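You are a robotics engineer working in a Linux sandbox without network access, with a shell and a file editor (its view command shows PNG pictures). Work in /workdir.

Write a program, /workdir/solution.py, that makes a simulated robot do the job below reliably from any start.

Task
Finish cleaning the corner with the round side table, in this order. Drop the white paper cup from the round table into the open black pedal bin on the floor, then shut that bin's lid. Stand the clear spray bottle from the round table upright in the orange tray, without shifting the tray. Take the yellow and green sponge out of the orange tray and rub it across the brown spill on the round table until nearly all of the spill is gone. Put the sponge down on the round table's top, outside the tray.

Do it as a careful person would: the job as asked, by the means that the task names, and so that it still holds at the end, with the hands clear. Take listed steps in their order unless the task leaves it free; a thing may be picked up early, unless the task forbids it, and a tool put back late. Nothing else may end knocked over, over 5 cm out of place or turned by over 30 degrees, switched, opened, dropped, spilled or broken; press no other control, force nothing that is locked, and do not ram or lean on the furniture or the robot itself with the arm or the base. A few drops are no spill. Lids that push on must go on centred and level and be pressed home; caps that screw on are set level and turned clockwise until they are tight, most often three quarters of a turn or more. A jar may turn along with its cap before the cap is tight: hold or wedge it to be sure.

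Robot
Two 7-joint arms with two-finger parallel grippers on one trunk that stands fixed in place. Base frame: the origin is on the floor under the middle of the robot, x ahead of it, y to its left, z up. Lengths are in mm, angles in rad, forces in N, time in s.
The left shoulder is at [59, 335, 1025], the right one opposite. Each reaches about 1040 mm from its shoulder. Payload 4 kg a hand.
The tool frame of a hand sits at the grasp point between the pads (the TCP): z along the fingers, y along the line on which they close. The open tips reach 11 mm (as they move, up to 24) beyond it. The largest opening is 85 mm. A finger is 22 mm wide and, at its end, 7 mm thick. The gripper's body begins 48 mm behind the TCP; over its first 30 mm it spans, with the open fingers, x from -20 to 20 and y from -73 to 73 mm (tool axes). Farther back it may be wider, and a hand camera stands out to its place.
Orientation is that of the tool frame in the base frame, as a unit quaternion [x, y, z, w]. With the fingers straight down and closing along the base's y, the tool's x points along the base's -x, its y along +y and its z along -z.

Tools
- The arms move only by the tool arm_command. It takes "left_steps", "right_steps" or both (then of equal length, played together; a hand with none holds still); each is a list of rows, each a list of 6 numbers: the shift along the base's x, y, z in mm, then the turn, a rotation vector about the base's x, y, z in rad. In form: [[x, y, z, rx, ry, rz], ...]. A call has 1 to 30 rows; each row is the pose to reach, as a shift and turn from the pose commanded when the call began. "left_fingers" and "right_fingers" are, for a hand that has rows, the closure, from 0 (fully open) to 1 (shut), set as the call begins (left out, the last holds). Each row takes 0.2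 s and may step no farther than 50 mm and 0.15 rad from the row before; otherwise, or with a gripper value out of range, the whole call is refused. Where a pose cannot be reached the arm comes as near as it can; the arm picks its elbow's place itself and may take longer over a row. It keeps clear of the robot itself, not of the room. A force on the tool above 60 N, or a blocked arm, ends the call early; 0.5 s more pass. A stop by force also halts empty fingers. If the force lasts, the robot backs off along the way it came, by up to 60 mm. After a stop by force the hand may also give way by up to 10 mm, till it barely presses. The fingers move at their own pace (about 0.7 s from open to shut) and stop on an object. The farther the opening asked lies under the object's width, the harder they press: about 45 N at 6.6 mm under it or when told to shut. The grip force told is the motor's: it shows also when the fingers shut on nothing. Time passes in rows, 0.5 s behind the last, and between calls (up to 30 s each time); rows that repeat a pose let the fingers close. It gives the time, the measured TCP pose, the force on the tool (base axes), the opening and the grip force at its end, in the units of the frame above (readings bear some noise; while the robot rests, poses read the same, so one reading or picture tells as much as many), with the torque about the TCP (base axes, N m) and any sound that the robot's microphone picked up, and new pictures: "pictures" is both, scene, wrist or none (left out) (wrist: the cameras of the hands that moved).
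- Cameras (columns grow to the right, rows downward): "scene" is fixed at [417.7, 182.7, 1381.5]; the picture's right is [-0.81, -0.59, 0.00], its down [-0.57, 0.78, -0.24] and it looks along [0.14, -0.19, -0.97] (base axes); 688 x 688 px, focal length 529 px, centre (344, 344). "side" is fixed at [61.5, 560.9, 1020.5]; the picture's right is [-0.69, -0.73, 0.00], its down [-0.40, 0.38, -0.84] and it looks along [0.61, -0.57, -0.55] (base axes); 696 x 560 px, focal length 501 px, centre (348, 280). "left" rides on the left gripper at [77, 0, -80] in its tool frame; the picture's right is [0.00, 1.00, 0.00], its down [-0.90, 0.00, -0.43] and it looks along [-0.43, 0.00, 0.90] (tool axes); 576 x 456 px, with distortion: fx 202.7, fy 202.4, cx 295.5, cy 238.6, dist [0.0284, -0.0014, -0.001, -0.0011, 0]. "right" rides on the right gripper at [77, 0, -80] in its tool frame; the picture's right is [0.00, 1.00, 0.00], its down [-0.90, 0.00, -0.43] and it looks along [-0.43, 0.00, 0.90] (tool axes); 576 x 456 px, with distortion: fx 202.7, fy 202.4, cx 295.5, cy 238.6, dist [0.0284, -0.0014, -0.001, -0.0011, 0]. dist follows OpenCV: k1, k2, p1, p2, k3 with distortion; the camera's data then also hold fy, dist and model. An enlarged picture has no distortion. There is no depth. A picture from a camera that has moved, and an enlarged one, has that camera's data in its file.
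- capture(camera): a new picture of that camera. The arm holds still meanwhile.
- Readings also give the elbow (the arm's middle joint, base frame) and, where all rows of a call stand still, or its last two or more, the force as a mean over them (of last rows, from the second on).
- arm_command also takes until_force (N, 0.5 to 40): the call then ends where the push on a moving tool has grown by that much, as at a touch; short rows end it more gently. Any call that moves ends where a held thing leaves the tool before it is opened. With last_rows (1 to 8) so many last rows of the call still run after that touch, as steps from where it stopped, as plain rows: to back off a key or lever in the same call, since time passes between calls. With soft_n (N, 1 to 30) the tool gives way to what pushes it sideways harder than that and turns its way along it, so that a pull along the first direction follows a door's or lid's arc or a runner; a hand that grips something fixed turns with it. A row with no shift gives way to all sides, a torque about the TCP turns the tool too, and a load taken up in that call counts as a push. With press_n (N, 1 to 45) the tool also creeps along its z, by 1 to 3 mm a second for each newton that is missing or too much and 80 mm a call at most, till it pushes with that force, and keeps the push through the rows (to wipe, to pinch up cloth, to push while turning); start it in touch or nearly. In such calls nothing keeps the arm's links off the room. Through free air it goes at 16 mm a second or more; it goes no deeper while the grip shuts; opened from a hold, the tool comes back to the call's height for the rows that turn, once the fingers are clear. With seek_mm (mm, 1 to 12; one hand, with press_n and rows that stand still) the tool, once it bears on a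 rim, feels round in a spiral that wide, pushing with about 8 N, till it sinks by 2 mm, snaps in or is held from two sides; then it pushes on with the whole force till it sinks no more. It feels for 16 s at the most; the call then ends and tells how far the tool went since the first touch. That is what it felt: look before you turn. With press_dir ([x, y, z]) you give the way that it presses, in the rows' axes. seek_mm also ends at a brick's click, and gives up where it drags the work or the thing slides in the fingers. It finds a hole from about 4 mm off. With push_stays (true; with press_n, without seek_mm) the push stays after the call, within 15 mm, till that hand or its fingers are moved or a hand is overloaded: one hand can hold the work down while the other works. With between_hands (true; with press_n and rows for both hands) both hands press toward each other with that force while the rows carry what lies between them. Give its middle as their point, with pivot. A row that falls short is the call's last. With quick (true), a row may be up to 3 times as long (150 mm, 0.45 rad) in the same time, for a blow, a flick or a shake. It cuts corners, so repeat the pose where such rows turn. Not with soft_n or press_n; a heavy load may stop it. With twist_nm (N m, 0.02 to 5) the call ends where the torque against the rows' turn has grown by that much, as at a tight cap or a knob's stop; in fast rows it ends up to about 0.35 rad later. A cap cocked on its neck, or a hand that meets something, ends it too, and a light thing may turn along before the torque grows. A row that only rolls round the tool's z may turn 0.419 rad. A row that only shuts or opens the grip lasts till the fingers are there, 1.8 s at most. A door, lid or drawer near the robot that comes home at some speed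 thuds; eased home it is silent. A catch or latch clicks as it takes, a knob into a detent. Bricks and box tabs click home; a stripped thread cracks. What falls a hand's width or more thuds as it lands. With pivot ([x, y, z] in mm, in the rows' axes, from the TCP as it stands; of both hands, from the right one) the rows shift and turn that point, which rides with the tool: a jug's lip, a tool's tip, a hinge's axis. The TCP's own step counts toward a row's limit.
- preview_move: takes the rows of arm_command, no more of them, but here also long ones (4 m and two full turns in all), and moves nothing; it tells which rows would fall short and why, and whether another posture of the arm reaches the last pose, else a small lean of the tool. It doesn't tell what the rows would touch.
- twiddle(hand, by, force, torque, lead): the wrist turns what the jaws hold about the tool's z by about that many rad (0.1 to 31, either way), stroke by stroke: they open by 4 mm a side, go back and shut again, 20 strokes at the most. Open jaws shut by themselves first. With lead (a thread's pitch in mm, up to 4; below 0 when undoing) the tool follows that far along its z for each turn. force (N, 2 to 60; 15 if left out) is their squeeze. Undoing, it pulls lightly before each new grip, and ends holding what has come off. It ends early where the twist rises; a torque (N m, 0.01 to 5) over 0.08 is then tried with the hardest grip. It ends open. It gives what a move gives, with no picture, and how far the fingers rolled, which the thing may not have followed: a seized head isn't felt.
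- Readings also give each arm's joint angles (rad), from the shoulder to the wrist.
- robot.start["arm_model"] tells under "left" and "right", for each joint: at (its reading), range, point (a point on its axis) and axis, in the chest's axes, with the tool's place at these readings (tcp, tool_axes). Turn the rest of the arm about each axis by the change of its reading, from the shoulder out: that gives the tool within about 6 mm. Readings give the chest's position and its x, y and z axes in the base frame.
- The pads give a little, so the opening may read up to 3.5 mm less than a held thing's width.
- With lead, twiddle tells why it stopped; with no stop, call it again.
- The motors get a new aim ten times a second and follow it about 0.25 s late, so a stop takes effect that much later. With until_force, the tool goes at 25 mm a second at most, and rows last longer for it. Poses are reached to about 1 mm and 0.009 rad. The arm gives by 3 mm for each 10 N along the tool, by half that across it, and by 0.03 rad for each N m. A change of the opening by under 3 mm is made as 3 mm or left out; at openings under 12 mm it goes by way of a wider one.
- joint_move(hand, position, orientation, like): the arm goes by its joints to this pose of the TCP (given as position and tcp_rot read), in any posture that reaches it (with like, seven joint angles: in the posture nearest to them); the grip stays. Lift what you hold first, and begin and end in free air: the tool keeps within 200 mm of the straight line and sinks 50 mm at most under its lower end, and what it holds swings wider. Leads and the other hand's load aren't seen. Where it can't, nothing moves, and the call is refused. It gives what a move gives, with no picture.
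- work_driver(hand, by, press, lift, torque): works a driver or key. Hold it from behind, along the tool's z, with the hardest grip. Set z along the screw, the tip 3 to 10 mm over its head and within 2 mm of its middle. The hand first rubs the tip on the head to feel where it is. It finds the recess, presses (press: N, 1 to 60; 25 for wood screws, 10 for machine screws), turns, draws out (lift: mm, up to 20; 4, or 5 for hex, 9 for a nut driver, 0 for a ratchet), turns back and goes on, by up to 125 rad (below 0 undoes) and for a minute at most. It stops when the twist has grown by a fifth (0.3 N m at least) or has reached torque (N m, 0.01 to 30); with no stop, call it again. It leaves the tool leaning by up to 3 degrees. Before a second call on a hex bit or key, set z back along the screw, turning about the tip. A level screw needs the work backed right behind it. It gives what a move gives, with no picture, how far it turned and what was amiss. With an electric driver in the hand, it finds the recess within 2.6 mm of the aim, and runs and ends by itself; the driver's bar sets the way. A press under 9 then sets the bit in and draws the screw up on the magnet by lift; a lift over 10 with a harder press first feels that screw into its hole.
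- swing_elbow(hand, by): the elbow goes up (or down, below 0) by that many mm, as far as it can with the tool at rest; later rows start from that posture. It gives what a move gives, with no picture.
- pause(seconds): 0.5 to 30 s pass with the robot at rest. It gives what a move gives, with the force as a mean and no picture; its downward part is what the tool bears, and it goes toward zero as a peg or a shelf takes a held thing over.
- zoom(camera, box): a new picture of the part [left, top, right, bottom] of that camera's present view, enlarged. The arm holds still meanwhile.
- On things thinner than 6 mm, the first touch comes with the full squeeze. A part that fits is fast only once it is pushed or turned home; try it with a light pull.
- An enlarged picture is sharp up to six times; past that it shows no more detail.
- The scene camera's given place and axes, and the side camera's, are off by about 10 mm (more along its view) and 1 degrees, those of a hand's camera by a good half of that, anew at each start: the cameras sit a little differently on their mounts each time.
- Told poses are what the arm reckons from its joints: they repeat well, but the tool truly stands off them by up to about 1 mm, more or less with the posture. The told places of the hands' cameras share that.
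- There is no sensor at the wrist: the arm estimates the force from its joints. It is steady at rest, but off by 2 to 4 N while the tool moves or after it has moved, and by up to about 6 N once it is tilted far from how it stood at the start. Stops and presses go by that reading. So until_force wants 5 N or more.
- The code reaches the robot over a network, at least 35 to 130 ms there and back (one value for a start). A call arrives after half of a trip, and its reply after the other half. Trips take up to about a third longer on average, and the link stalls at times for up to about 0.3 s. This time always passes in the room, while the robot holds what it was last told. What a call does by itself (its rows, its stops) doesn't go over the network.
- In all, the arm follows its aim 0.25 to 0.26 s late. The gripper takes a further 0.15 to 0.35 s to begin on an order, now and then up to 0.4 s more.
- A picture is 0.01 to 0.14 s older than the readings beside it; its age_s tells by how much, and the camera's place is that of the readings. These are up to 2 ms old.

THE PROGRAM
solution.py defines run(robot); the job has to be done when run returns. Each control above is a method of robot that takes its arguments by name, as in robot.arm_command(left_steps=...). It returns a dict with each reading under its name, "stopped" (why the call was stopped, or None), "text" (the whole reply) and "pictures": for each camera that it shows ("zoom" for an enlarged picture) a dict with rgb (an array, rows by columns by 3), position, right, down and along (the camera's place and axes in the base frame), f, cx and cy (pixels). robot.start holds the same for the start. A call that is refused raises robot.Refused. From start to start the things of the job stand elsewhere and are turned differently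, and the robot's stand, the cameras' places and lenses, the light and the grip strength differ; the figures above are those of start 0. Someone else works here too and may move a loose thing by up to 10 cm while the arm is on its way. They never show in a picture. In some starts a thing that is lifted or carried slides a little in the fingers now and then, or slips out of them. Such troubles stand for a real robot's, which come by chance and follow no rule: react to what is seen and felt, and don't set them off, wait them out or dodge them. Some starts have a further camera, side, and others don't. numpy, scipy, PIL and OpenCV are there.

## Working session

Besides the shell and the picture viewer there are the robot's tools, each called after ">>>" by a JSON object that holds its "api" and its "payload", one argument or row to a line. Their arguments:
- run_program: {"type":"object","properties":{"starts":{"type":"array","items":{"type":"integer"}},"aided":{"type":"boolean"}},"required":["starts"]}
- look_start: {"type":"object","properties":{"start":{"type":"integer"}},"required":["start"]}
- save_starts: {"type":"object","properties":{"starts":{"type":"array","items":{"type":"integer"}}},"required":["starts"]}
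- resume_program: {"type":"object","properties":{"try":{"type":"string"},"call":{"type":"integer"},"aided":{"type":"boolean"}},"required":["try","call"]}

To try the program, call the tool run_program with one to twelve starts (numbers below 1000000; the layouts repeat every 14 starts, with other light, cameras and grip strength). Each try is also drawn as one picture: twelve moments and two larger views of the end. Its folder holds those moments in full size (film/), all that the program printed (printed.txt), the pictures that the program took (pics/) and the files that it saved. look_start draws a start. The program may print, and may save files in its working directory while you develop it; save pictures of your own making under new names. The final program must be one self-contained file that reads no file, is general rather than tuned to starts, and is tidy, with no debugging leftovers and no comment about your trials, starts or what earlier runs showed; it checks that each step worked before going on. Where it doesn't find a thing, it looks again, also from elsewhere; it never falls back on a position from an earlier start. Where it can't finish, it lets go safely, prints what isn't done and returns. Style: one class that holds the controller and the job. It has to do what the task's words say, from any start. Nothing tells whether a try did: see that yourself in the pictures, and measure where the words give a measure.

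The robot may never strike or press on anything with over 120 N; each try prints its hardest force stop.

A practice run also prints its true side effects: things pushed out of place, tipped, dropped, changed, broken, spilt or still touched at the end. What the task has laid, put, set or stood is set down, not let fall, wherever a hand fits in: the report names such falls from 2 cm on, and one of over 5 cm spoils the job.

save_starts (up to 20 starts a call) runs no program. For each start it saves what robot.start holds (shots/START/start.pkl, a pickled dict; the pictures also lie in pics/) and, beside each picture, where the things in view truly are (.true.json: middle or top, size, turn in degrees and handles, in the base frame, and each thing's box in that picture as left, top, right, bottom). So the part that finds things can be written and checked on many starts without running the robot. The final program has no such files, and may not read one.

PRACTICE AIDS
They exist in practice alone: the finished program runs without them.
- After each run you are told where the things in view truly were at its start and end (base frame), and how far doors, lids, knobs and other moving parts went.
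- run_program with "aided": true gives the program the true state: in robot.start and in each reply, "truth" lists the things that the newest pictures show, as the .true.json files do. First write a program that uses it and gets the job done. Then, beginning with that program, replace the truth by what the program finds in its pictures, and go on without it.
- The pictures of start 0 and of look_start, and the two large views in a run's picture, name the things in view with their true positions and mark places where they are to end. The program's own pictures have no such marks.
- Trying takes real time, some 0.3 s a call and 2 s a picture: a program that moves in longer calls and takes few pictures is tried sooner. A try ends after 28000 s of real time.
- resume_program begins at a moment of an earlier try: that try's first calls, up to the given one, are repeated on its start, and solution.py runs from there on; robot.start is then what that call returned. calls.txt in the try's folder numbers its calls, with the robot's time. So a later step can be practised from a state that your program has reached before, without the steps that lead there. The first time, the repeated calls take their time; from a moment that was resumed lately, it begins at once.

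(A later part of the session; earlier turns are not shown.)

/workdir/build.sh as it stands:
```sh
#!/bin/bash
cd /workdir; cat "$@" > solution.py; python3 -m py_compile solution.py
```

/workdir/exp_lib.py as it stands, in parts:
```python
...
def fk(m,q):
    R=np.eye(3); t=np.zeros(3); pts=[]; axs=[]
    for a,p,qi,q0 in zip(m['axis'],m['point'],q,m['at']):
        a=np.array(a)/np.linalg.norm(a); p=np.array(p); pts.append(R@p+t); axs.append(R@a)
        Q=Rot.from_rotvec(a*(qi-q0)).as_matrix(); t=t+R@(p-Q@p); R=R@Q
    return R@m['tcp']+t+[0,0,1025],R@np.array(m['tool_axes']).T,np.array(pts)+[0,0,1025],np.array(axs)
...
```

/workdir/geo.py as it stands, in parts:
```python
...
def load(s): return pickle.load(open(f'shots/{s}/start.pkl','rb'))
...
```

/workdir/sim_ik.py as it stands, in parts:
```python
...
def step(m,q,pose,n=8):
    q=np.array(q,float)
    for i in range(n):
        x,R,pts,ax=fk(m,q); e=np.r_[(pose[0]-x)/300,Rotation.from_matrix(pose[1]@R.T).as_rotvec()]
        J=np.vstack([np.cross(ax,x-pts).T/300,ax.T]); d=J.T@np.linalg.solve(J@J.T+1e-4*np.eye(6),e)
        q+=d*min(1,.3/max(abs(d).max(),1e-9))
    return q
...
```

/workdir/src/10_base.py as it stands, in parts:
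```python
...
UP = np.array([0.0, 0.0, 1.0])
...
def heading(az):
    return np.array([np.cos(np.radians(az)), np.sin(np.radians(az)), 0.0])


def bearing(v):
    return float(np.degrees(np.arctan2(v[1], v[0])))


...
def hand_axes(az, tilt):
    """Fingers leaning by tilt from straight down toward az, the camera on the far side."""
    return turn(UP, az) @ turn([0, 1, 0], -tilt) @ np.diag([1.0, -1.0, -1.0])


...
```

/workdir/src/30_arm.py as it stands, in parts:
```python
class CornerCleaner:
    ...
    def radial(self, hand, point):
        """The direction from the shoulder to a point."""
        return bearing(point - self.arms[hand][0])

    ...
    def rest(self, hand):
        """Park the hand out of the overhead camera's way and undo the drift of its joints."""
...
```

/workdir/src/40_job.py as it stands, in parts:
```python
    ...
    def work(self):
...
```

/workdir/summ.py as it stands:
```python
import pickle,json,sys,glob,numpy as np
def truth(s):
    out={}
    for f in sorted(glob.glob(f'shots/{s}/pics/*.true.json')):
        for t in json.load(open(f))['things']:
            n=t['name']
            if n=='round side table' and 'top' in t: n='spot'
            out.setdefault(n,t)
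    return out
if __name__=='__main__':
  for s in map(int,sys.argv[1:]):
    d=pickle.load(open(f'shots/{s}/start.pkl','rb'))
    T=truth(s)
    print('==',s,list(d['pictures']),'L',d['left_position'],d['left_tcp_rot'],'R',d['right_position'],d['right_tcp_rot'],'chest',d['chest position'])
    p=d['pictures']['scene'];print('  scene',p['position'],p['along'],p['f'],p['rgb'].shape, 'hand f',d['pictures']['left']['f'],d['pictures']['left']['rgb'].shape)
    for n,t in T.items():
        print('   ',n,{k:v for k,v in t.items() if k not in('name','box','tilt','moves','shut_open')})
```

```bash
cd /workdir && cat > src/dev_truth.py <<'E'

def log(*a):
    with open('dev.txt','a') as f: print(*a,file=f)
class Dev(CornerCleaner):
    T={}
    def command(self, hand, rows, **options):
        ok=super().command(hand, rows, **options); o=self.state
        extra=[l[:110] for l in o['text'].split('\n') if l and not l.startswith(('left_','right_','chest','clock','left joints','right joints'))]
        import inspect
        who=[f.function for f in inspect.stack(0)[1:7] if f.function not in('follow','work','run','succeeds','<genexpr>')][:3]
        log(hand[0],o['clock'],len(rows),'/'.join(who),np.round(o[hand+'_position']).astype(int),np.round(o[hand+'_joint angles'],2).tolist(),'F',o[hand+'_wrist_force'],'w',o[hand+'_grip_width'],o[hand+'_grasp_force'],extra or '')
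        return ok
    def travel(self,hand,goal,step=35.):
        ok=super().travel(hand,goal,step)
        if not ok: log('TRAVEL FAILED',hand,goal[0].round(),self.state['stopped'])
        return ok
    def succeeds(self,step):
        def st():
            r=step(); log('STEP',step.__name__,r); return r
        return super().succeeds(st)
    def peek(self,cam,centre=None,radius=None):
        import json,inspect
        if centre is None: o=self.robot.capture(camera=cam); key=cam
        else:
            p=self.robot.start['pictures'][cam]; d=centre-p['position']; z=d@p['along']; u=p['cx']+p['f']*(d@p['right'])/z; v=p['cy']+p['f']*(d@p['down'])/z; h=radius*p['f']/z; H,W=p['rgb'].shape[:2]
            o=self.robot.zoom(camera=cam,box=[max(0,int(u-h)),max(0,int(v-h)),min(W,int(u+h)),min(H,int(v+h))]); key='zoom'
        for t in o['truth']:
            n=t['name']
            if n=='round side table' and 'top' in t: n='spot'
            old=self.T.get(n)
            if old and 'centre' in t and n in('used paper cup','spray bottle','sponge','plastic tray','inner pail') and np.linalg.norm(np.array(t['centre'])-old['centre'])>(4 if n!='plastic tray' else 0.5): log('   MOVED',n,old['centre'],t['centre'],t.get('yaw'),t.get('tilt'),'HELD' if any(v is not None for v in self.load.values()) else '')
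            self.T[n]=t
        with open('log.jsonl','a') as f: f.write(json.dumps({'cam':cam,'key':key,'who':[f.function for f in inspect.stack(0)[1:4]],'T':self.T,'state':{k:v for k,v in self.state.items() if k.startswith(('left_','right_'))},'load':{h:None if v is None else v.tolist() for h,v in self.load.items()}})+'\n')
    def survey(self):
        for t in self.robot.start['truth']: self.T[t['name'] if not(t['name']=='round side table' and 'top' in t) else 'spot']=t
        self.peek('scene'); T=self.T
        self.table=np.array(T['spot']['top'])+[138,53,0]
        self.peek('scene',self.table+40*UP,330)
        for hand in self.arms:
            side=1 if hand=='left' else -1
            for off in (-25*side,25*side):
                az=self.radial(hand,self.table)+off
                self.travel(hand,(self.table-300*heading(az)+310*UP,hand_axes(az,32))); self.peek(hand)
            self.rest(hand)
        self.desk=(self.table+47*heading(-45)+239*UP,heading(-45))
        self.read(); return True
    def read(self):
        T=self.T; held=[v is not None for v in self.load.values()]
        self.bin=(np.r_[T['inner pail']['centre'][:2],312.],48.,T['floor bin lid']['now'])
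        t=T['orange tray']; self.tray=(np.array(t['top'])-3*UP,t['yaw'])
        if any(held): return
        t=T['sponge']; c=np.array(t['corners']); e=max((c[1]-c[0],c[2]-c[1]),key=lambda v:np.linalg.norm(v[:2]))
        self.sponge=(np.array(t['centre']),bearing(e))
        t=T['spray bottle']; self.bottle=(np.array(t['centre'])-72.5*UP,UP)
        if t['tilt']>10: log('BOTTLE DOWN',t,T['spray head']); self.bottle=None
        t=T['used paper cup']; self.cup=(np.array(t['centre'])-35*UP,UP)
        if t['centre'][2]<500: self.cup=None
        elif t['tilt']>10: log('CUP DOWN',t); self.cup=None
    def see(self,hand):
        if hand: self.peek(hand)
        else: self.peek('scene',self.table+40*UP,330)
        self.read()
    def seek(self,find): return find()
    def find_tray(self,hand=None): self.see(hand); return True
    def find_bin(self,hand=None): self.peek(hand or 'scene'); self.read(); return True
    def find_sponge(self,hand=None): self.see(hand); return True
    def find_bottle(self,hand=None): self.see(hand); return self.bottle is not None
    def find_cup(self,hand=None): self.see(hand); return self.cup is not None
    def cup_in_bin(self,hand): self.peek(hand); self.read(); return self.cup is None
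    def look_into_bin(self): return True
    def find_spill(self,hand=None):
        self.peek('scene',self.table+40*UP,330); o=np.array(self.T['spot']['top'])
        if hand: self.peek(hand); self.wiped=True; return np.zeros((0,3))
        self.spill=np.array([o+a*heading(-45)+b*heading(45) for a in range(-72,73,4) for b in range(-56,57,4) if (a/72)**2+(b/56)**2<1])
        return self.spill

def run(robot):
    c=Dev(robot); c.work(); c.peek('scene')
E
cat > mock.py <<'E'
"""kinematic stand-in for the robot, to find planner dead ends offline"""
import sys,pickle,copy,os,time,numpy as np
from scipy.spatial.transform import Rotation as Rot
from exp_lib import fk
from summ import truth
class Refused(Exception): pass
class Mock:
    Refused=Refused
    def __init__(s,start,moves={}):
        d=pickle.load(open(f'/workdir/shots/{start}/start.pkl','rb')); s.M=d['arm_model']; s.q={h:np.array(d[h+'_joint angles']) for h in s.M}
        cwd=os.getcwd(); os.chdir('/workdir'); s.T=truth(0); o=np.array(truth(start)['spot']['top'])-s.T['spot']['top']; cup=truth(start)['used paper cup']; os.chdir(cwd)
        for t in s.T.values():
            for k in ('centre','top','corners'):
                if k in t: t[k]=(np.array(t[k])+o).tolist()
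        s.T['used paper cup']=cup; s.T['floor bin lid']['now']=98.
        for n,m in moves.items():
            for k in ('centre','top','corners'):
                if k in s.T[n]: s.T[n][k]=(np.array(s.T[n][k])+m).tolist()
        s.w={h:85. for h in s.M}; s.f={h:0. for h in s.M}; s.held={}; s.t=0; s.d=d; s.start=s.out(); s.start.update({k:d[k] for k in('arm_model','chest position','pictures')}); s.trace=[]
    def out(s,stop=None):
        o={'stopped':stop,'text':stop or '','clock':round(s.t,1),'truth':copy.deepcopy(list(s.T.values()))}
        for h in s.M:
            x,R,pts,_=fk(s.M[h],s.q[h]); o.update({h+'_position':x.tolist(),h+'_tcp_rot':Rot.from_matrix(R).as_quat().tolist(),h+'_grip_width':s.w[h],h+'_grasp_force':s.f[h],h+'_joint angles':s.q[h].tolist(),h+'_elbow':pts[3].tolist(),h+'_wrist_force':0})
        return o
    def ik(s,h,q,p,R,n=6):
        m=s.M[h]; lo=np.array(m['range'])
        for i in range(n):
            x,A,pts,ax=fk(m,q); e=np.r_[(p-x)/300,Rot.from_matrix(R@A.T).as_rotvec()]
            if np.linalg.norm(e)<2e-3: break
            J=np.vstack([np.cross(ax,x-pts).T/300,ax.T]); d=J.T@np.linalg.solve(J@J.T+1e-3*np.eye(6),e)
            at=((q+d<lo[:,0])|(q+d>lo[:,1]))
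            if at.any(): J=J*~at; d=J.T@np.linalg.solve(J@J.T+1e-3*np.eye(6),e)
            q=np.clip(q+d*min(1,.3/max(abs(d).max(),1e-9)),lo[:,0],lo[:,1])
        return q,np.linalg.norm(e)*300
    def play(s,h,rows,rec=False):
        q=s.q[h]; x,R,_,_=fk(s.M[h],q); last=np.zeros(6)
        for r in np.array(rows):
            A=Rot.from_rotvec(last[3:]); w=(Rot.from_rotvec(r[3:])*A.inv()).as_rotvec(); n=int(max(np.linalg.norm(r[:3]-last[:3])/45,np.linalg.norm(w)/.14))+1
            for t in np.arange(1,n+1)/n: q,e=s.ik(h,q,x+last[:3]+t*(r[:3]-last[:3]),(Rot.from_rotvec(w*t)*A).as_matrix()@R,12)
            last=r
            if rec: s.trace.append((h,q))
            if e>4: return q,'fall short'
        return q,None
    def preview_move(s,**k):
        h='left' if 'left_steps' in k else 'right'; return {'text':s.play(h,k[h+'_steps'])[1] or 'ok'}
    def arm_command(s,**k):
        h='left' if 'left_steps' in k else 'right'; rows=np.array(k[h+'_steps']); assert len(rows)<=30
        st=np.diff(np.vstack([np.zeros(6),rows]),axis=0); assert np.linalg.norm(st[:,:3],axis=1).max()<=50
        x=fk(s.M[h],s.q[h])[0]; stop=None; s.t+=.5+.2*len(rows)
        if k.get('until_force',99)<7 and rows[-1][2]<-5:
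            rows=rows*(max(-rows[-1][2]-(20 if s.w[h]<1 else 15 if h in s.held and s.held[h][0]=='spray bottle' else 6),1)/-rows[-1][2]); stop='force'
        if h+'_fingers' in k:
            s.w[h]=85*(1-k[h+'_fingers']); s.f[h]=0
            for n,wd in (('used paper cup',62),('spray bottle',43),('sponge',60)):
                if s.w[h]<wd and np.linalg.norm(x-s.T[n]['centre'])<35 and h not in s.held: s.held[h]=(n,x,fk(s.M[h],s.q[h])[1])
            if h in s.held:
                s.f[h]=5
                if s.w[h]>70:
                    n,x0,R0=s.held.pop(h); D=fk(s.M[h],s.q[h])[1]@R0.T; s.f[h]=0
                    for kk in('centre','corners'):
                        if kk in s.T[n]: s.T[n][kk]=((np.array(s.T[n][kk])-x0)@D.T+x).tolist()
        if s.w[h]==60 or abs(s.w[h]-60)<.1:
            if x[2]<420: s.T['floor bin lid']['now']=0.
        s.q[h],e=s.play(h,rows,True); return s.out(e or stop)
    def joint_move(s,hand,position,orientation,like):
        s.q[hand]=s.ik(hand,np.array(like,float),np.array(position),Rot.from_quat(orientation).as_matrix(),60)[0]; s.t+=8; return s.out()
    def capture(s,**k): return s.out()
    def zoom(s,**k): return s.out()
    def pause(s,**k): return s.out()
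if __name__=='__main__':
    os.makedirs('/tmp/m',exist_ok=True); code=open('/workdir/solution.py').read(); os.chdir('/tmp/m')
    for st in map(int,sys.argv[1:]):
        open('dev.txt','w'); g={}; exec(code,g); t=time.time(); r=Mock(st); g['run'](r); L=open('dev.txt').read().split('\n')
        print(st,'cpu',round(time.time()-t),'t',round(r.t),[l[:90] for l in L if 'FAILED' in l or 'False' in l or 'short' in l])
E
./build.sh src/10_base.py src/30_arm.py src/40_job.py src/dev_truth.py && python3 mock.py 5 && cut -c1-170 /tmp/m/dev.txt | sed 's/ F 0 / /' | head -120
```

```text
The corner is clean.
5 cpu 7 t 175 []
l 2.9 12 wake/<module> [370 400 840] [-0.68, 0.45, -0.6, 2.2, 0.44, 0.61, 2.91] w 85.0 0.0 
r 13.0 8 wake/<module> [ 370 -400  840] [-0.74, 0.47, -0.68, 2.2, 0.51, 0.63, 2.84] w 85.0 0.0 
l 24.1 13 travel/travel/survey [636  62 831] [-0.18, 0.94, -0.75, 1.58, 0.43, 0.41, 0.52] w 85.0 0.0 
l 26.2 8 travel/travel/survey [ 483 -141  831] [1.39, 0.84, 0.6, 1.63, -0.09, 0.37, -0.76] w 85.0 0.0 
l 30.3 18 travel/travel/rest [370 400 840] [-0.11, 0.37, 0.15, 2.22, -0.11, 0.56, 0.34] w 85.0 0.0 
r 32.2 7 travel/travel/survey [ 533 -377  831] [-0.95, 0.76, -0.8, 2.09, 0.32, 0.15, 0.7] w 85.0 0.0 
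r 34.3 8 travel/travel/survey [ 487 -128  831] [1.49, 0.87, 1.16, 2.16, -1.24, 0.36, 0.22] w 85.0 0.0 
r 36.6 9 travel/travel/rest [ 370 -400  840] [0.58, 0.58, 1.13, 2.24, -0.77, 0.79, 1.08] w 85.0 0.0 
STEP survey True
r 46.9 9 travel/travel/close_in [ 486 -177  684] [0.45, 0.97, 0.14, 2.33, 0.15, -0.69, -0.19] w 85.0 0.0 
r 48.4 5 close_in/bin_the_cup/st [ 514 -167  632] [0.44, 1.12, 0.14, 2.19, 0.14, -0.69, -0.2] w 85.0 0.0 
r 49.5 3 close_in/bin_the_cup/st [ 530 -161  601] [0.44, 1.19, 0.13, 2.1, 0.13, -0.68, -0.2] w 85.0 0.0 
r 50.6 3 close_in/bin_the_cup/st [ 547 -155  571] [0.44, 1.27, 0.13, 2.0, 0.13, -0.66, -0.21] w 85.0 0.0 
r 51.3 1 grip/pick_up/bin_the_cup [ 547 -155  571] [0.44, 1.27, 0.13, 2.0, 0.13, -0.66, -0.21] w 54.0 5 
r 52.2 2 pick_up/bin_the_cup/st [ 547 -155  583] [0.44, 1.24, 0.13, 2.02, 0.13, -0.64, -0.21] w 54.0 5 
r 57.9 26 travel/travel/carry [500 189 397] [0.87, 1.73, 0.02, 1.06, 0.09, -0.17, -0.1] w 54.0 5 
r 58.6 1 grip/let_go/bin_the_cup [500 189 397] [0.87, 1.73, 0.02, 1.06, 0.09, -0.17, -0.1] w 85.0 0 
r 60.1 5 back_off/let_go/bin_the_cup [471 154 475] [0.88, 1.51, 0.03, 1.44, 0.07, -0.33, -0.09] w 85.0 0 
   MOVED used paper cup [547.0, -155.0, 556.0] [500.09712637907757, 189.08197610606882, 382.022219718933] -146.0 0 
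r 64.6 20 travel/travel/rest [ 370 -400  840] [-0.42, 0.39, -0.25, 2.21, 0.18, 0.56, 0.04] w 85.0 0 
STEP bin_the_cup True
l 65.3 1 grip/ease_lid_down/shut_the_lid [370 400 840] [-0.11, 0.37, 0.15, 2.22, -0.11, 0.56, 0.34] w 60.00000000000001 0 
l 67.8 10 travel/travel/ease_lid_down [609 310 642] [0.35, 1.09, 0.27, 1.67, 0.17, 0.25, 0.33] w 60.00000000000001 0 
l 69.9 8 ease_lid_down/shut_the_lid/st [626 329 564] [0.3, 1.27, 0.26, 1.54, 0.17, 0.19, 0.33] w 60.00000000000001 0 
l 74.8 22 ease_lid_down/shut_the_lid/st [428 109 377] [1.57, 2.19, 0.9, 0.85, -0.3, 0.99, -0.74] w 60.00000000000001 0 
l 77.3 10 ease_lid_down/shut_the_lid/st [393  70 395] [1.63, 2.16, 0.89, 0.79, -0.3, 1.11, -0.77] w 60.00000000000001 0 
l 78.0 1 grip/press_lid_home/shut_the_lid [393  70 395] [1.63, 2.16, 0.89, 0.79, -0.3, 1.11, -0.77] w 0.0 0 
l 80.5 10 travel/travel/press_lid_home [459 144 406] [0.48, 1.57, 0.0, 1.66, -0.25, -0.27, -0.16] w 0.0 0 
l 82.4 7 lower/press_lid_home/shut_the_lid [459 144 371] [0.48, 1.66, 0.0, 1.58, -0.25, -0.26, -0.16] w 0.0 0 ['force']
l 83.3 2 press_lid_home/shut_the_lid/st [459 144 406] [0.48, 1.57, 0.0, 1.67, -0.25, -0.27, -0.16] w 0.0 0 
l 86.8 15 travel/travel/rest [370 400 840] [-0.28, 0.37, -0.07, 2.22, 0.05, 0.55, 0.18] w 0.0 0 
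l 87.5 1 grip/shut_the_lid/st [370 400 840] [-0.28, 0.37, -0.07, 2.22, 0.05, 0.55, 0.18] w 85.0 0 
STEP shut_the_lid True
r 91.0 15 travel/travel/close_in [ 501 -368  650] [-0.06, 1.43, 0.14, 2.44, 0.14, -1.61, -0.05] w 85.0 0 
r 92.5 5 close_in/stand_the_bottle/st [ 561 -368  629] [-0.05, 1.51, 0.11, 2.24, 0.11, -1.63, -0.06] w 85.0 0 
r 93.6 3 close_in/stand_the_bottle/st [ 596 -368  617] [-0.05, 1.56, 0.1, 2.11, 0.09, -1.64, -0.06] w 85.0 0 
r 94.7 3 close_in/stand_the_bottle/st [ 631 -368  605] [-0.05, 1.62, 0.09, 1.96, 0.07, -1.63, -0.06] w 85.0 0 
r 95.4 1 grip/pick_up/stand_the_bottle [ 631 -368  605] [-0.05, 1.62, 0.09, 1.96, 0.07, -1.63, -0.06] w 36.00000000000001 5 
r 96.3 2 pick_up/stand_the_bottle/st [ 631 -368  617] [-0.05, 1.59, 0.09, 1.99, 0.08, -1.63, -0.06] w 36.00000000000001 5 
r 100.8 20 travel/travel/carry [ 839 -108  633] [0.25, 1.52, -0.04, 1.29, 0.02, -0.85, 0.03] w 36.00000000000001 5 
r 102.5 6 lower/bring_into_tray/stand_the_bottle [ 839 -108  608] [0.25, 1.58, -0.03, 1.23, 0.02, -0.86, 0.03] w 36.00000000000001 5 ['force']
r 103.2 1 grip/let_go/stand_the_bottle [ 839 -108  608] [0.25, 1.58, -0.03, 1.23, 0.02, -0.86, 0.03] w 85.0 0 
r 104.7 5 back_off/let_go/stand_the_bottle [ 752 -133  640] [0.25, 1.33, -0.04, 1.63, 0.01, -0.79, 0.04] w 85.0 0 
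   MOVED spray bottle [636.0, -368.0, 593.0] [843.4434148230004, -106.24824292141214, 596.5055026894524] -45.0 0 
r 108.2 15 travel/travel/rest [ 370 -400  840] [-0.35, 0.38, -0.16, 2.21, 0.11, 0.56, 0.11] w 85.0 0 
STEP stand_the_bottle True
l 111.9 16 travel/travel/close_in [707   1 686] [0.23, 1.18, -0.31, 1.31, 0.22, 0.2, 0.29] w 85.0 0 
l 113.4 5 close_in/take_sponge/fetch_sponge [717  -8 626] [0.25, 1.31, -0.3, 1.21, 0.23, 0.17, 0.3] w 85.0 0 
l 114.5 3 close_in/take_sponge/fetch_sponge [722 -14 592] [0.26, 1.39, -0.3, 1.13, 0.23, 0.17, 0.31] w 85.0 0 
l 115.6 3 close_in/take_sponge/fetch_sponge [728 -19 557] [0.27, 1.48, -0.31, 1.04, 0.24, 0.18, 0.33] w 85.0 0 
l 116.3 1 grip/pick_up/take_sponge [728 -19 557] [0.27, 1.48, -0.31, 1.04, 0.24, 0.18, 0.33] w 53.0 5 
l 117.0 1 pick_up/take_sponge/fetch_sponge [728 -19 563] [0.27, 1.47, -0.3, 1.05, 0.23, 0.18, 0.32] w 53.0 5 
l 117.7 1 grip/pick_up/take_sponge [728 -19 563] [0.27, 1.47, -0.3, 1.05, 0.23, 0.18, 0.32] w 42.0 5 
l 118.4 1 pick_up/take_sponge/fetch_sponge [728 -19 569] [0.27, 1.45, -0.3, 1.06, 0.23, 0.18, 0.32] w 42.0 5 
l 120.9 10 travel/travel/carry [727 -38 569] [0.89, 1.62, 0.75, 0.68, -0.38, 0.71, -1.06] w 42.0 5 
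l 122.0 3 lower/set_sponge_down/fetch_sponge [727 -38 557] [0.88, 1.65, 0.76, 0.65, -0.38, 0.71, -1.08] w 42.0 5 ['force']
l 122.7 1 grip/let_go/set_sponge_down [727 -38 557] [0.88, 1.65, 0.76, 0.65, -0.38, 0.71, -1.08] w 85.0 0 
l 124.2 5 back_off/let_go/set_sponge_down [708 -45 646] [0.96, 1.45, 0.74, 0.88, -0.37, 0.7, -1.0] w 85.0 0 
   MOVED sponge [731.0, -22.0, 540.0] [730.9436363222649, -36.961633250553355, 540.0177354250663] None None 
l 128.5 19 travel/travel/rest [370 400 840] [-0.12, 0.37, 0.14, 2.22, -0.1, 0.56, 0.33] w 85.0 0 
r 132.4 17 travel/travel/close_in [700 -48 686] [0.46, 1.09, 0.05, 1.47, 0.15, 0.05, -0.25] w 85.0 0 
r 133.9 5 close_in/take_sponge/fetch_sponge [712 -44 627] [0.46, 1.23, 0.05, 1.37, 0.15, 0.02, -0.25] w 85.0 0 
r 135.0 3 close_in/take_sponge/fetch_sponge [720 -41 592] [0.46, 1.31, 0.05, 1.3, 0.15, 0.01, -0.25] w 85.0 0 
r 136.1 3 close_in/take_sponge/fetch_sponge [727 -38 557] [0.46, 1.4, 0.06, 1.21, 0.14, 0.01, -0.26] w 85.0 0 
r 136.8 1 grip/pick_up/take_sponge [727 -38 557] [0.46, 1.4, 0.06, 1.21, 0.14, 0.01, -0.26] w 53.0 5 
r 137.5 1 pick_up/take_sponge/fetch_sponge [727 -38 563] [0.45, 1.39, 0.05, 1.22, 0.14, 0.01, -0.25] w 53.0 5 
r 138.2 1 grip/pick_up/take_sponge [727 -38 563] [0.45, 1.39, 0.05, 1.22, 0.14, 0.01, -0.25] w 42.0 5 
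r 138.9 1 pick_up/take_sponge/fetch_sponge [727 -38 569] [0.45, 1.37, 0.05, 1.23, 0.15, 0.02, -0.25] w 42.0 5 
r 143.4 20 travel/travel/carry [ 659 -310  566] [-0.14, 1.29, -0.07, 1.68, 0.59, -0.34, -0.07] w 42.0 5 
r 144.5 3 lower/rub/wipe_the_spill [ 659 -310  554] [-0.13, 1.32, -0.07, 1.66, 0.58, -0.35, -0.07] w 42.0 5 ['force']
r 149.4 22 rub/wipe_the_spill/st [ 659 -310  554] [-0.13, 1.32, -0.06, 1.67, 0.58, -0.35, -0.07] w 42.0 5 
r 150.3 2 rub/wipe_the_spill/st [ 658 -310  570] [-0.14, 1.28, -0.07, 1.69, 0.59, -0.34, -0.07] w 42.0 5 
r 151.4 3 travel/travel/carry [ 602 -339  566] [-0.03, 1.27, 0.07, 1.91, 0.28, -0.58, -0.11] w 42.0 5 
r 152.5 3 lower/rub/wipe_the_spill [ 602 -339  554] [-0.02, 1.3, 0.07, 1.89, 0.28, -0.59, -0.11] w 42.0 5 ['force']
r 157.4 22 rub/wipe_the_spill/st [ 602 -339  554] [-0.02, 1.3, 0.07, 1.89, 0.28, -0.59, -0.11] w 42.0 5 
r 158.3 2 rub/wipe_the_spill/st [ 602 -339  570] [-0.03, 1.26, 0.07, 1.92, 0.28, -0.58, -0.11] w 42.0 5 
r 160.2 7 travel/travel/carry [ 682 -287  566] [-0.1, 1.3, -0.1, 1.6, 0.57, -0.27, -0.09] w 42.0 5 
r 161.3 3 lower/rub/wipe_the_spill [ 682 -287  554] [-0.1, 1.33, -0.09, 1.59, 0.57, -0.28, -0.09] w 42.0 5 ['force']
r 163.8 10 rub/wipe_the_spill/st [ 682 -287  554] [-0.1, 1.33, -0.09, 1.59, 0.57, -0.28, -0.09] w 42.0 5 
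r 164.7 2 rub/wipe_the_spill/st [ 682 -287  570] [-0.1, 1.29, -0.1, 1.61, 0.57, -0.27, -0.1] w 42.0 5 
r 167.0 9 travel/travel/carry [ 510 -274  651] [0.19, 1.07, 0.1, 2.3, 0.1, -0.76, -0.12] w 42.0 5 
STEP wipe_the_spill True
r 169.3 9 travel/travel/carry [ 635 -257  567] [0.15, 1.27, 0.06, 1.8, 0.16, -0.46, -0.14] w 42.0 5 
r 170.4 3 lower/set_sponge_down/put_the_sponge_down [ 635 -257  555] [0.15, 1.3, 0.06, 1.78, 0.16, -0.47, -0.14] w 42.0 5 ['force']
r 171.1 1 grip/let_go/set_sponge_down [ 635 -257  555] [0.15, 1.3, 0.06, 1.78, 0.16, -0.47, -0.14] w 85.0 0 
r 172.6 5 back_off/let_go/set_sponge_down [ 614 -260  643] [0.15, 1.08, 0.06, 1.96, 0.18, -0.42, -0.14] w 85.0 0 
   MOVED sponge [730.9436363222649, -36.961633250553355, 540.0177354250663] [638.7860088317078, -256.2212365280943, 537.2703658195709] None None 
r 175.1 10 travel/travel/rest [ 370 -400  840] [-0.46, 0.39, -0.3, 2.21, 0.21, 0.56, 0.01] w 85.0 0 
STEP put_the_sponge_down True
```

```bash
cd /workdir && python3 mock.py 0 2 3 4 6 7 9 13 27 30 | grep -v "is clean"
```

```text
0 cpu 7 t 178 []
2 cpu 8 t 188 []
3 cpu 7 t 177 []
4 cpu 7 t 176 []
6 cpu 7 t 176 []
7 cpu 7 t 177 []
9 cpu 7 t 177 []
13 cpu 7 t 176 []
27 cpu 7 t 176 []
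30 cpu 8 t 188 []
```

>>> {"api": "run_program", "payload": {
  "starts": [14,15,16,17,18,19,20,21,22,23,24,25],
  "aided": true
}}

```text
start 14: the program ran to its end; ended at 237 s after 147 calls; force stops 0; side effects: none; picture: runs/010_start14/film.png
truly, at the start (base frame, mm): used paper cup middle [580.0, -124.0, 556.0], turned -56.0 degrees; inner pail middle [536.0, 225.0, 173.0], turned -42.0 degrees; floor bin lid middle [653.0, 355.0, 427.0], turned to 98.0 degrees (shut 0.0, open 98.0); spray bottle middle [672.0, -332.0, 593.0], turned -45.0 degrees; orange tray top [800.0, -36.0, 524.0], turned -57.0 degrees; sponge middle [767.0, 14.0, 540.0]; round side table top [675.0, -220.0, 521.0], turned -45.0 degrees; clear spray bottle trigger middle [653.0, -313.0, 672.0], turned to -0.0 degrees (shut 0.0, open 20.0); spray head middle [666.0, -326.0, 618.0], turned -45.0 degrees; plastic tray middle [800.0, -36.0, 543.0], turned -57.0 degrees; round side table middle [813.0, -167.0, 261.0], turned -45.0 degrees
truly, at the end (base frame, mm): used paper cup middle [523.0, 267.0, 79.0], turned 14.0 degrees; inner pail middle [536.0, 225.0, 173.0], turned -42.0 degrees; floor bin lid middle [549.0, 240.0, 331.0], turned to -0.0 degrees (shut 0.0, open 98.0); spray bottle middle [879.0, -70.0, 596.0], turned -27.0 degrees; orange tray top [800.0, -36.0, 524.0], turned -57.0 degrees; sponge middle [677.0, -218.0, 537.0]; round side table top [675.0, -220.0, 521.0], turned -45.0 degrees
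truly, parts that move: floor bin lid turns from 0 (shut) to 98 (open) degrees: 98 at the start, -0 to 98 on the way, -0 at the end; clear spray bottle trigger turns from 0 (shut) to 20 (open) degrees: -0 at the start, -0 to -0 on the way, -0 at the end; floor bin pail handle turns from 0 (shut) to 180 (open) degrees: -0 at the start, -0 to -0 on the way, -0 at the end; floor bin pedal turns from 0 (shut) to 10 (open) degrees: -0 at the start, -0 to -0 on the way, -0 at the end
The corner is clean.

start 15: the program ran to its end; ended at 233 s after 147 calls; force stops 0; side effects: none; picture: runs/010_start15/film.png
truly, at the start (base frame, mm): used paper cup middle [586.0, -142.0, 556.0], turned -16.0 degrees; inner pail middle [536.0, 225.0, 173.0], turned -42.0 degrees; floor bin lid middle [653.0, 355.0, 427.0], turned to 98.0 degrees (shut 0.0, open 98.0); spray bottle middle [672.0, -332.0, 593.0], turned -45.0 degrees; orange tray top [800.0, -36.0, 524.0], turned -57.0 degrees; sponge middle [767.0, 14.0, 540.0]; round side table top [675.0, -220.0, 521.0], turned -45.0 degrees; clear spray bottle trigger middle [653.0, -313.0, 672.0], turned to -0.0 degrees (shut 0.0, open 20.0); spray head middle [666.0, -326.0, 618.0], turned -45.0 degrees; plastic tray middle [800.0, -36.0, 543.0], turned -57.0 degrees; round side table middle [813.0, -167.0, 261.0], turned -45.0 degrees
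truly, at the end (base frame, mm): used paper cup middle [552.0, 265.0, 79.0], turned -8.0 degrees; inner pail middle [536.0, 225.0, 173.0], turned -42.0 degrees; floor bin lid middle [549.0, 240.0, 331.0], turned to -0.0 degrees (shut 0.0, open 98.0); spray bottle middle [880.0, -71.0, 596.0], turned -27.0 degrees; orange tray top [800.0, -36.0, 524.0], turned -57.0 degrees; sponge middle [676.0, -219.0, 537.0]; round side table top [675.0, -220.0, 521.0], turned -45.0 degrees
truly, parts that move: floor bin lid turns from 0 (shut) to 98 (open) degrees: 98 at the start, -0 to 98 on the way, -0 at the end; clear spray bottle trigger turns from 0 (shut) to 20 (open) degrees: -0 at the start, -0 to -0 on the way, -0 at the end; floor bin pail handle turns from 0 (shut) to 180 (open) degrees: -0 at the start, -0 to -0 on the way, -0 at the end; floor bin pedal turns from 0 (shut) to 10 (open) degrees: -0 at the start, -0 to -0 on the way, -0 at the end
The corner is clean.

start 16: the program ran to its end; ended at 259 s after 150 calls; force stops 0; side effects: none; picture: runs/010_start16/film.png
truly, at the start (base frame, mm): used paper cup middle [772.0, -243.0, 556.0], turned -127.0 degrees; inner pail middle [571.0, 260.0, 173.0], turned -42.0 degrees; floor bin lid middle [688.0, 390.0, 427.0], turned to 98.0 degrees (shut 0.0, open 98.0); spray bottle middle [707.0, -297.0, 593.0], turned -45.0 degrees; orange tray top [835.0, 0.0, 524.0], turned -57.0 degrees; sponge middle [802.0, 50.0, 540.0]; round side table top [710.0, -185.0, 521.0], turned -45.0 degrees; clear spray bottle trigger middle [689.0, -278.0, 672.0], turned to -0.0 degrees (shut 0.0, open 20.0); spray head middle [701.0, -291.0, 618.0], turned -45.0 degrees
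truly, at the end (base frame, mm): used paper cup middle [586.0, 279.0, 88.0], turned -23.0 degrees; inner pail middle [571.0, 260.0, 173.0], turned -42.0 degrees; floor bin lid middle [584.0, 275.0, 331.0], turned to -0.0 degrees (shut 0.0, open 98.0); spray bottle middle [914.0, -34.0, 596.0], turned -26.0 degrees; orange tray top [835.0, 0.0, 524.0], turned -57.0 degrees; sponge middle [710.0, -184.0, 537.0]; round side table top [710.0, -185.0, 521.0], turned -45.0 degrees
truly, parts that move: floor bin lid turns from 0 (shut) to 98 (open) degrees: 98 at the start, -0 to 98 on the way, -0 at the end; clear spray bottle trigger turns from 0 (shut) to 20 (open) degrees: -0 at the start, -0 to -0 on the way, -0 at the end; floor bin pail handle turns from 0 (shut) to 180 (open) degrees: -0 at the start, -0 to -0 on the way, -0 at the end; floor bin pedal turns from 0 (shut) to 10 (open) degrees: -0 at the start, -0 to -0 on the way, -0 at the end
The corner is clean.

start 17: the program ran to its end; ended at 237 s after 148 calls; force stops 0; side effects: none; picture: runs/010_start17/film.png
truly, at the start (base frame, mm): used paper cup middle [625.0, -78.0, 556.0], turned -8.0 degrees; inner pail middle [571.0, 260.0, 173.0], turned -42.0 degrees; floor bin lid middle [688.0, 390.0, 427.0], turned to 98.0 degrees (shut 0.0, open 98.0); spray bottle middle [707.0, -297.0, 593.0], turned -45.0 degrees; orange tray top [835.0, 0.0, 524.0], turned -57.0 degrees; sponge middle [802.0, 50.0, 540.0]; round side table top [710.0, -185.0, 521.0], turned -45.0 degrees; clear spray bottle trigger middle [689.0, -278.0, 672.0], turned to -0.0 degrees (shut 0.0, open 20.0); spray head middle [701.0, -291.0, 618.0], turned -45.0 degrees
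truly, at the end (base frame, mm): used paper cup middle [529.0, 269.0, 79.0], turned 59.0 degrees; inner pail middle [571.0, 260.0, 173.0], turned -42.0 degrees; floor bin lid middle [585.0, 275.0, 331.0], turned to -0.0 degrees (shut 0.0, open 98.0); spray bottle middle [916.0, -34.0, 596.0], turned -26.0 degrees; orange tray top [835.0, 0.0, 524.0], turned -57.0 degrees; sponge middle [710.0, -185.0, 537.0]; round side table top [710.0, -185.0, 521.0], turned -45.0 degrees
truly, parts that move: floor bin lid turns from 0 (shut) to 98 (open) degrees: 98 at the start, -0 to 98 on the way, -0 at the end; clear spray bottle trigger turns from 0 (shut) to 20 (open) degrees: -0 at the start, -0 to -0 on the way, -0 at the end; floor bin pail handle turns from 0 (shut) to 180 (open) degrees: -0 at the start, -0 to -0 on the way, -0 at the end; floor bin pedal turns from 0 (shut) to 10 (open) degrees: -0 at the start, -0 to -0 on the way, -0 at the end
The corner is clean.

start 18: the program ran to its end; ended at 227 s after 147 calls; force stops 0; side effects: none; picture: runs/010_start18/film.png
truly, at the start (base frame, mm): used paper cup middle [653.0, -96.0, 556.0], turned -41.0 degrees; inner pail middle [607.0, 225.0, 173.0], turned -42.0 degrees; floor bin lid middle [723.0, 355.0, 427.0], turned to 98.0 degrees (shut 0.0, open 98.0); spray bottle middle [743.0, -332.0, 593.0], turned -45.0 degrees; orange tray top [870.0, -36.0, 524.0], turned -57.0 degrees; sponge middle [838.0, 15.0, 540.0]; round side table top [745.0, -220.0, 521.0], turned -45.0 degrees; clear spray bottle trigger middle [724.0, -313.0, 672.0], turned to -0.0 degrees (shut 0.0, open 20.0); spray head middle [737.0, -326.0, 618.0], turned -45.0 degrees
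truly, at the end (base frame, mm): used paper cup middle [609.0, 181.0, 79.0], turned -3.0 degrees; inner pail middle [607.0, 225.0, 173.0], turned -42.0 degrees; floor bin lid middle [620.0, 240.0, 331.0], turned to -0.0 degrees (shut 0.0, open 98.0); spray bottle middle [866.0, -123.0, 596.0], turned -30.0 degrees; orange tray top [871.0, -36.0, 524.0], turned -57.0 degrees; sponge middle [746.0, -219.0, 537.0]; round side table top [745.0, -220.0, 521.0], turned -45.0 degrees
truly, parts that move: floor bin lid turns from 0 (shut) to 98 (open) degrees: 98 at the start, -0 to 98 on the way, -0 at the end; clear spray bottle trigger turns from 0 (shut) to 20 (open) degrees: -0 at the start, -0 to -0 on the way, -0 at the end; floor bin pail handle turns from 0 (shut) to 180 (open) degrees: -0 at the start, -0 to -0 on the way, -0 at the end; floor bin pedal turns from 0 (shut) to 10 (open) degrees: -0 at the start, -0 to -0 on the way, -0 at the end
The corner is clean.

start 19: the program ran to its end; ended at 239 s after 152 calls; force stops 0; side effects: none; picture: runs/010_start19/film.png
truly, at the start (base frame, mm): used paper cup middle [547.0, -155.0, 556.0], turned -146.0 degrees; inner pail middle [501.0, 190.0, 173.0], turned -42.0 degrees; floor bin lid middle [617.0, 320.0, 427.0], turned to 98.0 degrees (shut 0.0, open 98.0); spray bottle middle [637.0, -367.0, 593.0], turned -45.0 degrees; orange tray top [764.0, -71.0, 524.0], turned -57.0 degrees; sponge middle [732.0, -21.0, 540.0]; round side table top [639.0, -256.0, 521.0], turned -45.0 degrees; clear spray bottle trigger middle [618.0, -349.0, 672.0], turned to -0.0 degrees (shut 0.0, open 20.0); spray head middle [631.0, -361.0, 618.0], turned -45.0 degrees; plastic tray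 middle [764.0, -71.0, 543.0], turned -57.0 degrees; round side table middle [777.0, -203.0, 261.0], turned -45.0 degrees
truly, at the end (base frame, mm): used paper cup middle [459.0, 188.0, 79.0], turned -88.0 degrees; inner pail middle [501.0, 190.0, 173.0], turned -42.0 degrees; floor bin lid middle [514.0, 204.0, 331.0], turned to -0.0 degrees (shut 0.0, open 98.0); spray bottle middle [761.0, -157.0, 596.0], turned -31.0 degrees; orange tray top [764.0, -71.0, 524.0], turned -57.0 degrees; sponge middle [638.0, -256.0, 537.0]; round side table top [639.0, -256.0, 521.0], turned -45.0 degrees
truly, parts that move: floor bin lid turns from 0 (shut) to 98 (open) degrees: 98 at the start, -0 to 98 on the way, -0 at the end; clear spray bottle trigger turns from 0 (shut) to 20 (open) degrees: -0 at the start, -0 to -0 on the way, -0 at the end; floor bin pail handle turns from 0 (shut) to 180 (open) degrees: -0 at the start, -0 to -0 on the way, -0 at the end; floor bin pedal turns from 0 (shut) to 10 (open) degrees: -0 at the start, -0 to -0 on the way, -0 at the end
The corner is clean.

start 20: the program ran to its end; ended at 239 s after 148 calls; force stops 0; side effects: none; picture: runs/010_start20/film.png
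truly, at the start (base frame, mm): used paper cup middle [559.0, -95.0, 556.0], turned 17.0 degrees; inner pail middle [501.0, 260.0, 173.0], turned -42.0 degrees; floor bin lid middle [617.0, 390.0, 427.0], turned to 98.0 degrees (shut 0.0, open 98.0); spray bottle middle [637.0, -297.0, 593.0], turned -45.0 degrees; orange tray top [764.0, 0.0, 524.0], turned -57.0 degrees; sponge middle [732.0, 50.0, 540.0]; round side table top [639.0, -185.0, 521.0], turned -45.0 degrees; clear spray bottle trigger middle [618.0, -278.0, 672.0], turned to -0.0 degrees (shut 0.0, open 20.0); spray head middle [630.0, -291.0, 618.0], turned -45.0 degrees; plastic tray middle [764.0, 0.0, 543.0], turned -57.0 degrees; round side table middle [777.0, -132.0, 261.0], turned -45.0 degrees
truly, at the end (base frame, mm): used paper cup middle [457.0, 258.0, 79.0], turned 91.0 degrees; inner pail middle [500.0, 260.0, 173.0], turned -42.0 degrees; floor bin lid middle [514.0, 275.0, 331.0], turned to -0.0 degrees (shut 0.0, open 98.0); spray bottle middle [763.0, -86.0, 596.0], turned -25.0 degrees; orange tray top [764.0, 0.0, 524.0], turned -57.0 degrees; sponge middle [640.0, -184.0, 537.0]; round side table top [639.0, -185.0, 521.0], turned -45.0 degrees
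truly, parts that move: floor bin lid turns from 0 (shut) to 98 (open) degrees: 98 at the start, -0 to 98 on the way, -0 at the end; clear spray bottle trigger turns from 0 (shut) to 20 (open) degrees: -0 at the start, -0 to -0 on the way, -0 at the end; floor bin pail handle turns from 0 (shut) to 180 (open) degrees: -0 at the start, -0 to -0 on the way, -0 at the end; floor bin pedal turns from 0 (shut) to 10 (open) degrees: -0 at the start, -0 to -0 on the way, -0 at the end
The corner is clean.

start 21: the program ran to its end; ended at 242 s after 147 calls; force stops 0; side effects: none; picture: runs/010_start21/film.png
truly, at the start (base frame, mm): used paper cup middle [589.0, -193.0, 556.0], turned 142.0 degrees; inner pail middle [536.0, 154.0, 173.0], turned -42.0 degrees; floor bin lid middle [653.0, 284.0, 427.0], turned to 98.0 degrees (shut 0.0, open 98.0); spray bottle middle [672.0, -403.0, 593.0], turned -45.0 degrees; orange tray top [800.0, -106.0, 524.0], turned -57.0 degrees; sponge middle [767.0, -56.0, 540.0]; round side table top [675.0, -291.0, 521.0], turned -45.0 degrees; clear spray bottle trigger middle [653.0, -384.0, 672.0], turned to -0.0 degrees (shut 0.0, open 20.0); spray head middle [666.0, -397.0, 618.0], turned -45.0 degrees; plastic tray middle [800.0, -106.0, 543.0], turned -57.0 degrees
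truly, at the end (base frame, mm): used paper cup middle [543.0, 112.0, 79.0], turned -176.0 degrees; inner pail middle [536.0, 154.0, 173.0], turned -42.0 degrees; floor bin lid middle [549.0, 169.0, 331.0], turned to -0.0 degrees (shut 0.0, open 98.0); spray bottle middle [880.0, -139.0, 596.0], turned -31.0 degrees; orange tray top [800.0, -106.0, 524.0], turned -57.0 degrees; sponge middle [675.0, -291.0, 537.0]; round side table top [675.0, -291.0, 521.0], turned -45.0 degrees
truly, parts that move: floor bin lid turns from 0 (shut) to 98 (open) degrees: 98 at the start, -0 to 98 on the way, -0 at the end; clear spray bottle trigger turns from 0 (shut) to 20 (open) degrees: -0 at the start, -0 to -0 on the way, -0 at the end; floor bin pail handle turns from 0 (shut) to 180 (open) degrees: -0 at the start, -0 to -0 on the way, -0 at the end; floor bin pedal turns from 0 (shut) to 10 (open) degrees: -0 at the start, -0 to -0 on the way, -0 at the end
The corner is clean.

start 22: the program ran to its end; ended at 259 s after 171 calls; force stops 0; side effects: none; picture: runs/010_start22/film.png
truly, at the start (base frame, mm): used paper cup middle [619.0, -90.0, 556.0], turned -32.0 degrees; inner pail middle [571.0, 260.0, 173.0], turned -42.0 degrees; floor bin lid middle [688.0, 390.0, 427.0], turned to 98.0 degrees (shut 0.0, open 98.0); spray bottle middle [707.0, -297.0, 593.0], turned -45.0 degrees; orange tray top [835.0, 0.0, 524.0], turned -57.0 degrees; sponge middle [802.0, 50.0, 540.0]; round side table top [710.0, -185.0, 521.0], turned -45.0 degrees; clear spray bottle trigger middle [689.0, -278.0, 672.0], turned to -0.0 degrees (shut 0.0, open 20.0); spray head middle [701.0, -291.0, 618.0], turned -45.0 degrees
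truly, at the end (base frame, mm): used paper cup middle [544.0, 122.0, 35.0], turned -18.0 degrees; inner pail middle [571.0, 260.0, 173.0], turned -42.0 degrees; floor bin lid middle [584.0, 275.0, 331.0], turned to -0.0 degrees (shut 0.0, open 98.0); spray bottle middle [915.0, -35.0, 596.0], turned -25.0 degrees; orange tray top [835.0, 0.0, 524.0], turned -57.0 degrees; sponge middle [709.0, -185.0, 537.0]; round side table top [710.0, -185.0, 521.0], turned -45.0 degrees
truly, parts that move: floor bin lid turns from 0 (shut) to 98 (open) degrees: 98 at the start, -0 to 98 on the way, -0 at the end; clear spray bottle trigger turns from 0 (shut) to 20 (open) degrees: -0 at the start, -0 to -0 on the way, -0 at the end; floor bin pail handle turns from 0 (shut) to 180 (open) degrees: -0 at the start, -0 to -0 on the way, -0 at the end; floor bin pedal turns from 0 (shut) to 10 (open) degrees: -0 at the start, -0 to -0 on the way, -0 at the end
The corner is clean.

start 23: the program ran to its end; ended at 240 s after 147 calls; force stops 0; side effects: none; picture: runs/010_start23/film.png
truly, at the start (base frame, mm): used paper cup middle [571.0, -165.0, 556.0], turned 141.0 degrees; inner pail middle [536.0, 225.0, 173.0], turned -42.0 degrees; floor bin lid middle [653.0, 355.0, 427.0], turned to 98.0 degrees (shut 0.0, open 98.0); spray bottle middle [672.0, -332.0, 593.0], turned -45.0 degrees; orange tray top [800.0, -36.0, 524.0], turned -57.0 degrees; sponge middle [767.0, 14.0, 540.0]; round side table top [675.0, -220.0, 521.0], turned -45.0 degrees; clear spray bottle trigger middle [653.0, -313.0, 672.0], turned to -0.0 degrees (shut 0.0, open 20.0); spray head middle [666.0, -326.0, 618.0], turned -45.0 degrees; plastic tray middle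 [800.0, -36.0, 543.0], turned -57.0 degrees; round side table middle [813.0, -167.0, 261.0], turned -45.0 degrees
truly, at the end (base frame, mm): used paper cup middle [529.0, 183.0, 80.0], turned -177.0 degrees; inner pail middle [536.0, 225.0, 173.0], turned -42.0 degrees; floor bin lid middle [549.0, 240.0, 331.0], turned to -0.0 degrees (shut 0.0, open 98.0); spray bottle middle [879.0, -68.0, 596.0], turned -26.0 degrees; orange tray top [800.0, -36.0, 524.0], turned -57.0 degrees; sponge middle [675.0, -218.0, 537.0]; round side table top [675.0, -220.0, 521.0], turned -45.0 degrees
truly, parts that move: floor bin lid turns from 0 (shut) to 98 (open) degrees: 98 at the start, -0 to 98 on the way, -0 at the end; clear spray bottle trigger turns from 0 (shut) to 20 (open) degrees: -0 at the start, -0 to -0 on the way, -0 at the end; floor bin pail handle turns from 0 (shut) to 180 (open) degrees: -0 at the start, -0 to -0 on the way, -0 at the end; floor bin pedal turns from 0 (shut) to 10 (open) degrees: -0 at the start, -0 to -0 on the way, -0 at the end
The corner is clean.

start 24: the program ran to its end; ended at 284 s after 186 calls; force stops 0; side effects: none; picture: runs/010_start24/film.png
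truly, at the start (base frame, mm): used paper cup middle [550.0, -115.0, 556.0], turned -143.0 degrees; inner pail middle [501.0, 260.0, 173.0], turned -42.0 degrees; floor bin lid middle [617.0, 390.0, 427.0], turned to 98.0 degrees (shut 0.0, open 98.0); spray bottle middle [636.0, -297.0, 593.0], turned -45.0 degrees; orange tray top [764.0, -1.0, 524.0], turned -57.0 degrees; sponge middle [732.0, 50.0, 540.0]; round side table top [639.0, -185.0, 521.0], turned -45.0 degrees; clear spray bottle trigger middle [618.0, -278.0, 672.0], turned to -0.0 degrees (shut 0.0, open 20.0); spray head middle [630.0, -291.0, 618.0], turned -45.0 degrees; plastic tray middle [764.0, -1.0, 543.0], turned -57.0 degrees; round side table middle [777.0, -132.0, 261.0], turned -45.0 degrees
truly, at the end (base frame, mm): used paper cup middle [461.0, 245.0, 79.0], turned -65.0 degrees; inner pail middle [501.0, 260.0, 173.0], turned -42.0 degrees; floor bin lid middle [514.0, 275.0, 331.0], turned to -0.0 degrees (shut 0.0, open 98.0); spray bottle middle [761.0, -88.0, 596.0], turned -26.0 degrees; orange tray top [764.0, -1.0, 524.0], turned -57.0 degrees; sponge middle [639.0, -185.0, 537.0]; round side table top [639.0, -185.0, 521.0], turned -45.0 degrees
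truly, parts that move: floor bin lid turns from 0 (shut) to 98 (open) degrees: 98 at the start, -0 to 98 on the way, -0 at the end; clear spray bottle trigger turns from 0 (shut) to 20 (open) degrees: -0 at the start, -0 to -0 on the way, -0 at the end; floor bin pail handle turns from 0 (shut) to 180 (open) degrees: -0 at the start, -0 to -0 on the way, -0 at the end; floor bin pedal turns from 0 (shut) to 10 (open) degrees: -0 at the start, -0 to -0 on the way, -0 at the end
The corner is clean.

start 25: the program ran to its end; ended at 242 s after 147 calls; force stops 0; side effects: none; picture: runs/010_start25/film.png
truly, at the start (base frame, mm): used paper cup middle [547.0, -155.0, 556.0], turned 61.0 degrees; inner pail middle [501.0, 190.0, 173.0], turned -42.0 degrees; floor bin lid middle [617.0, 320.0, 427.0], turned to 98.0 degrees (shut 0.0, open 98.0); spray bottle middle [637.0, -367.0, 593.0], turned -45.0 degrees; orange tray top [764.0, -71.0, 524.0], turned -57.0 degrees; sponge middle [732.0, -21.0, 540.0]; round side table top [639.0, -256.0, 521.0], turned -45.0 degrees; spray head middle [631.0, -361.0, 618.0], turned -45.0 degrees; plastic tray middle [764.0, -71.0, 543.0], turned -57.0 degrees; round side table middle [777.0, -203.0, 261.0], turned -45.0 degrees
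truly, at the end (base frame, mm): used paper cup middle [529.0, 157.0, 79.0], turned 42.0 degrees; inner pail middle [501.0, 190.0, 173.0], turned -42.0 degrees; floor bin lid middle [514.0, 204.0, 331.0], turned to -0.0 degrees (shut 0.0, open 98.0); spray bottle middle [764.0, -157.0, 596.0], turned -30.0 degrees; orange tray top [764.0, -71.0, 524.0], turned -57.0 degrees; sponge middle [639.0, -256.0, 537.0]; round side table top [639.0, -256.0, 521.0], turned -45.0 degrees
truly, parts that move: floor bin lid turns from 0 (shut) to 98 (open) degrees: 98 at the start, -0 to 98 on the way, -0 at the end; clear spray bottle trigger turns from 0 (shut) to 20 (open) degrees: -0 at the start, -0 to -0 on the way, -0 at the end; floor bin pail handle turns from 0 (shut) to 180 (open) degrees: -0 at the start, -0 to -0 on the way, -0 at the end; floor bin pedal turns from 0 (shut) to 10 (open) degrees: -0 at the start, -0 to -0 on the way, -0 at the end
The corner is clean.
```

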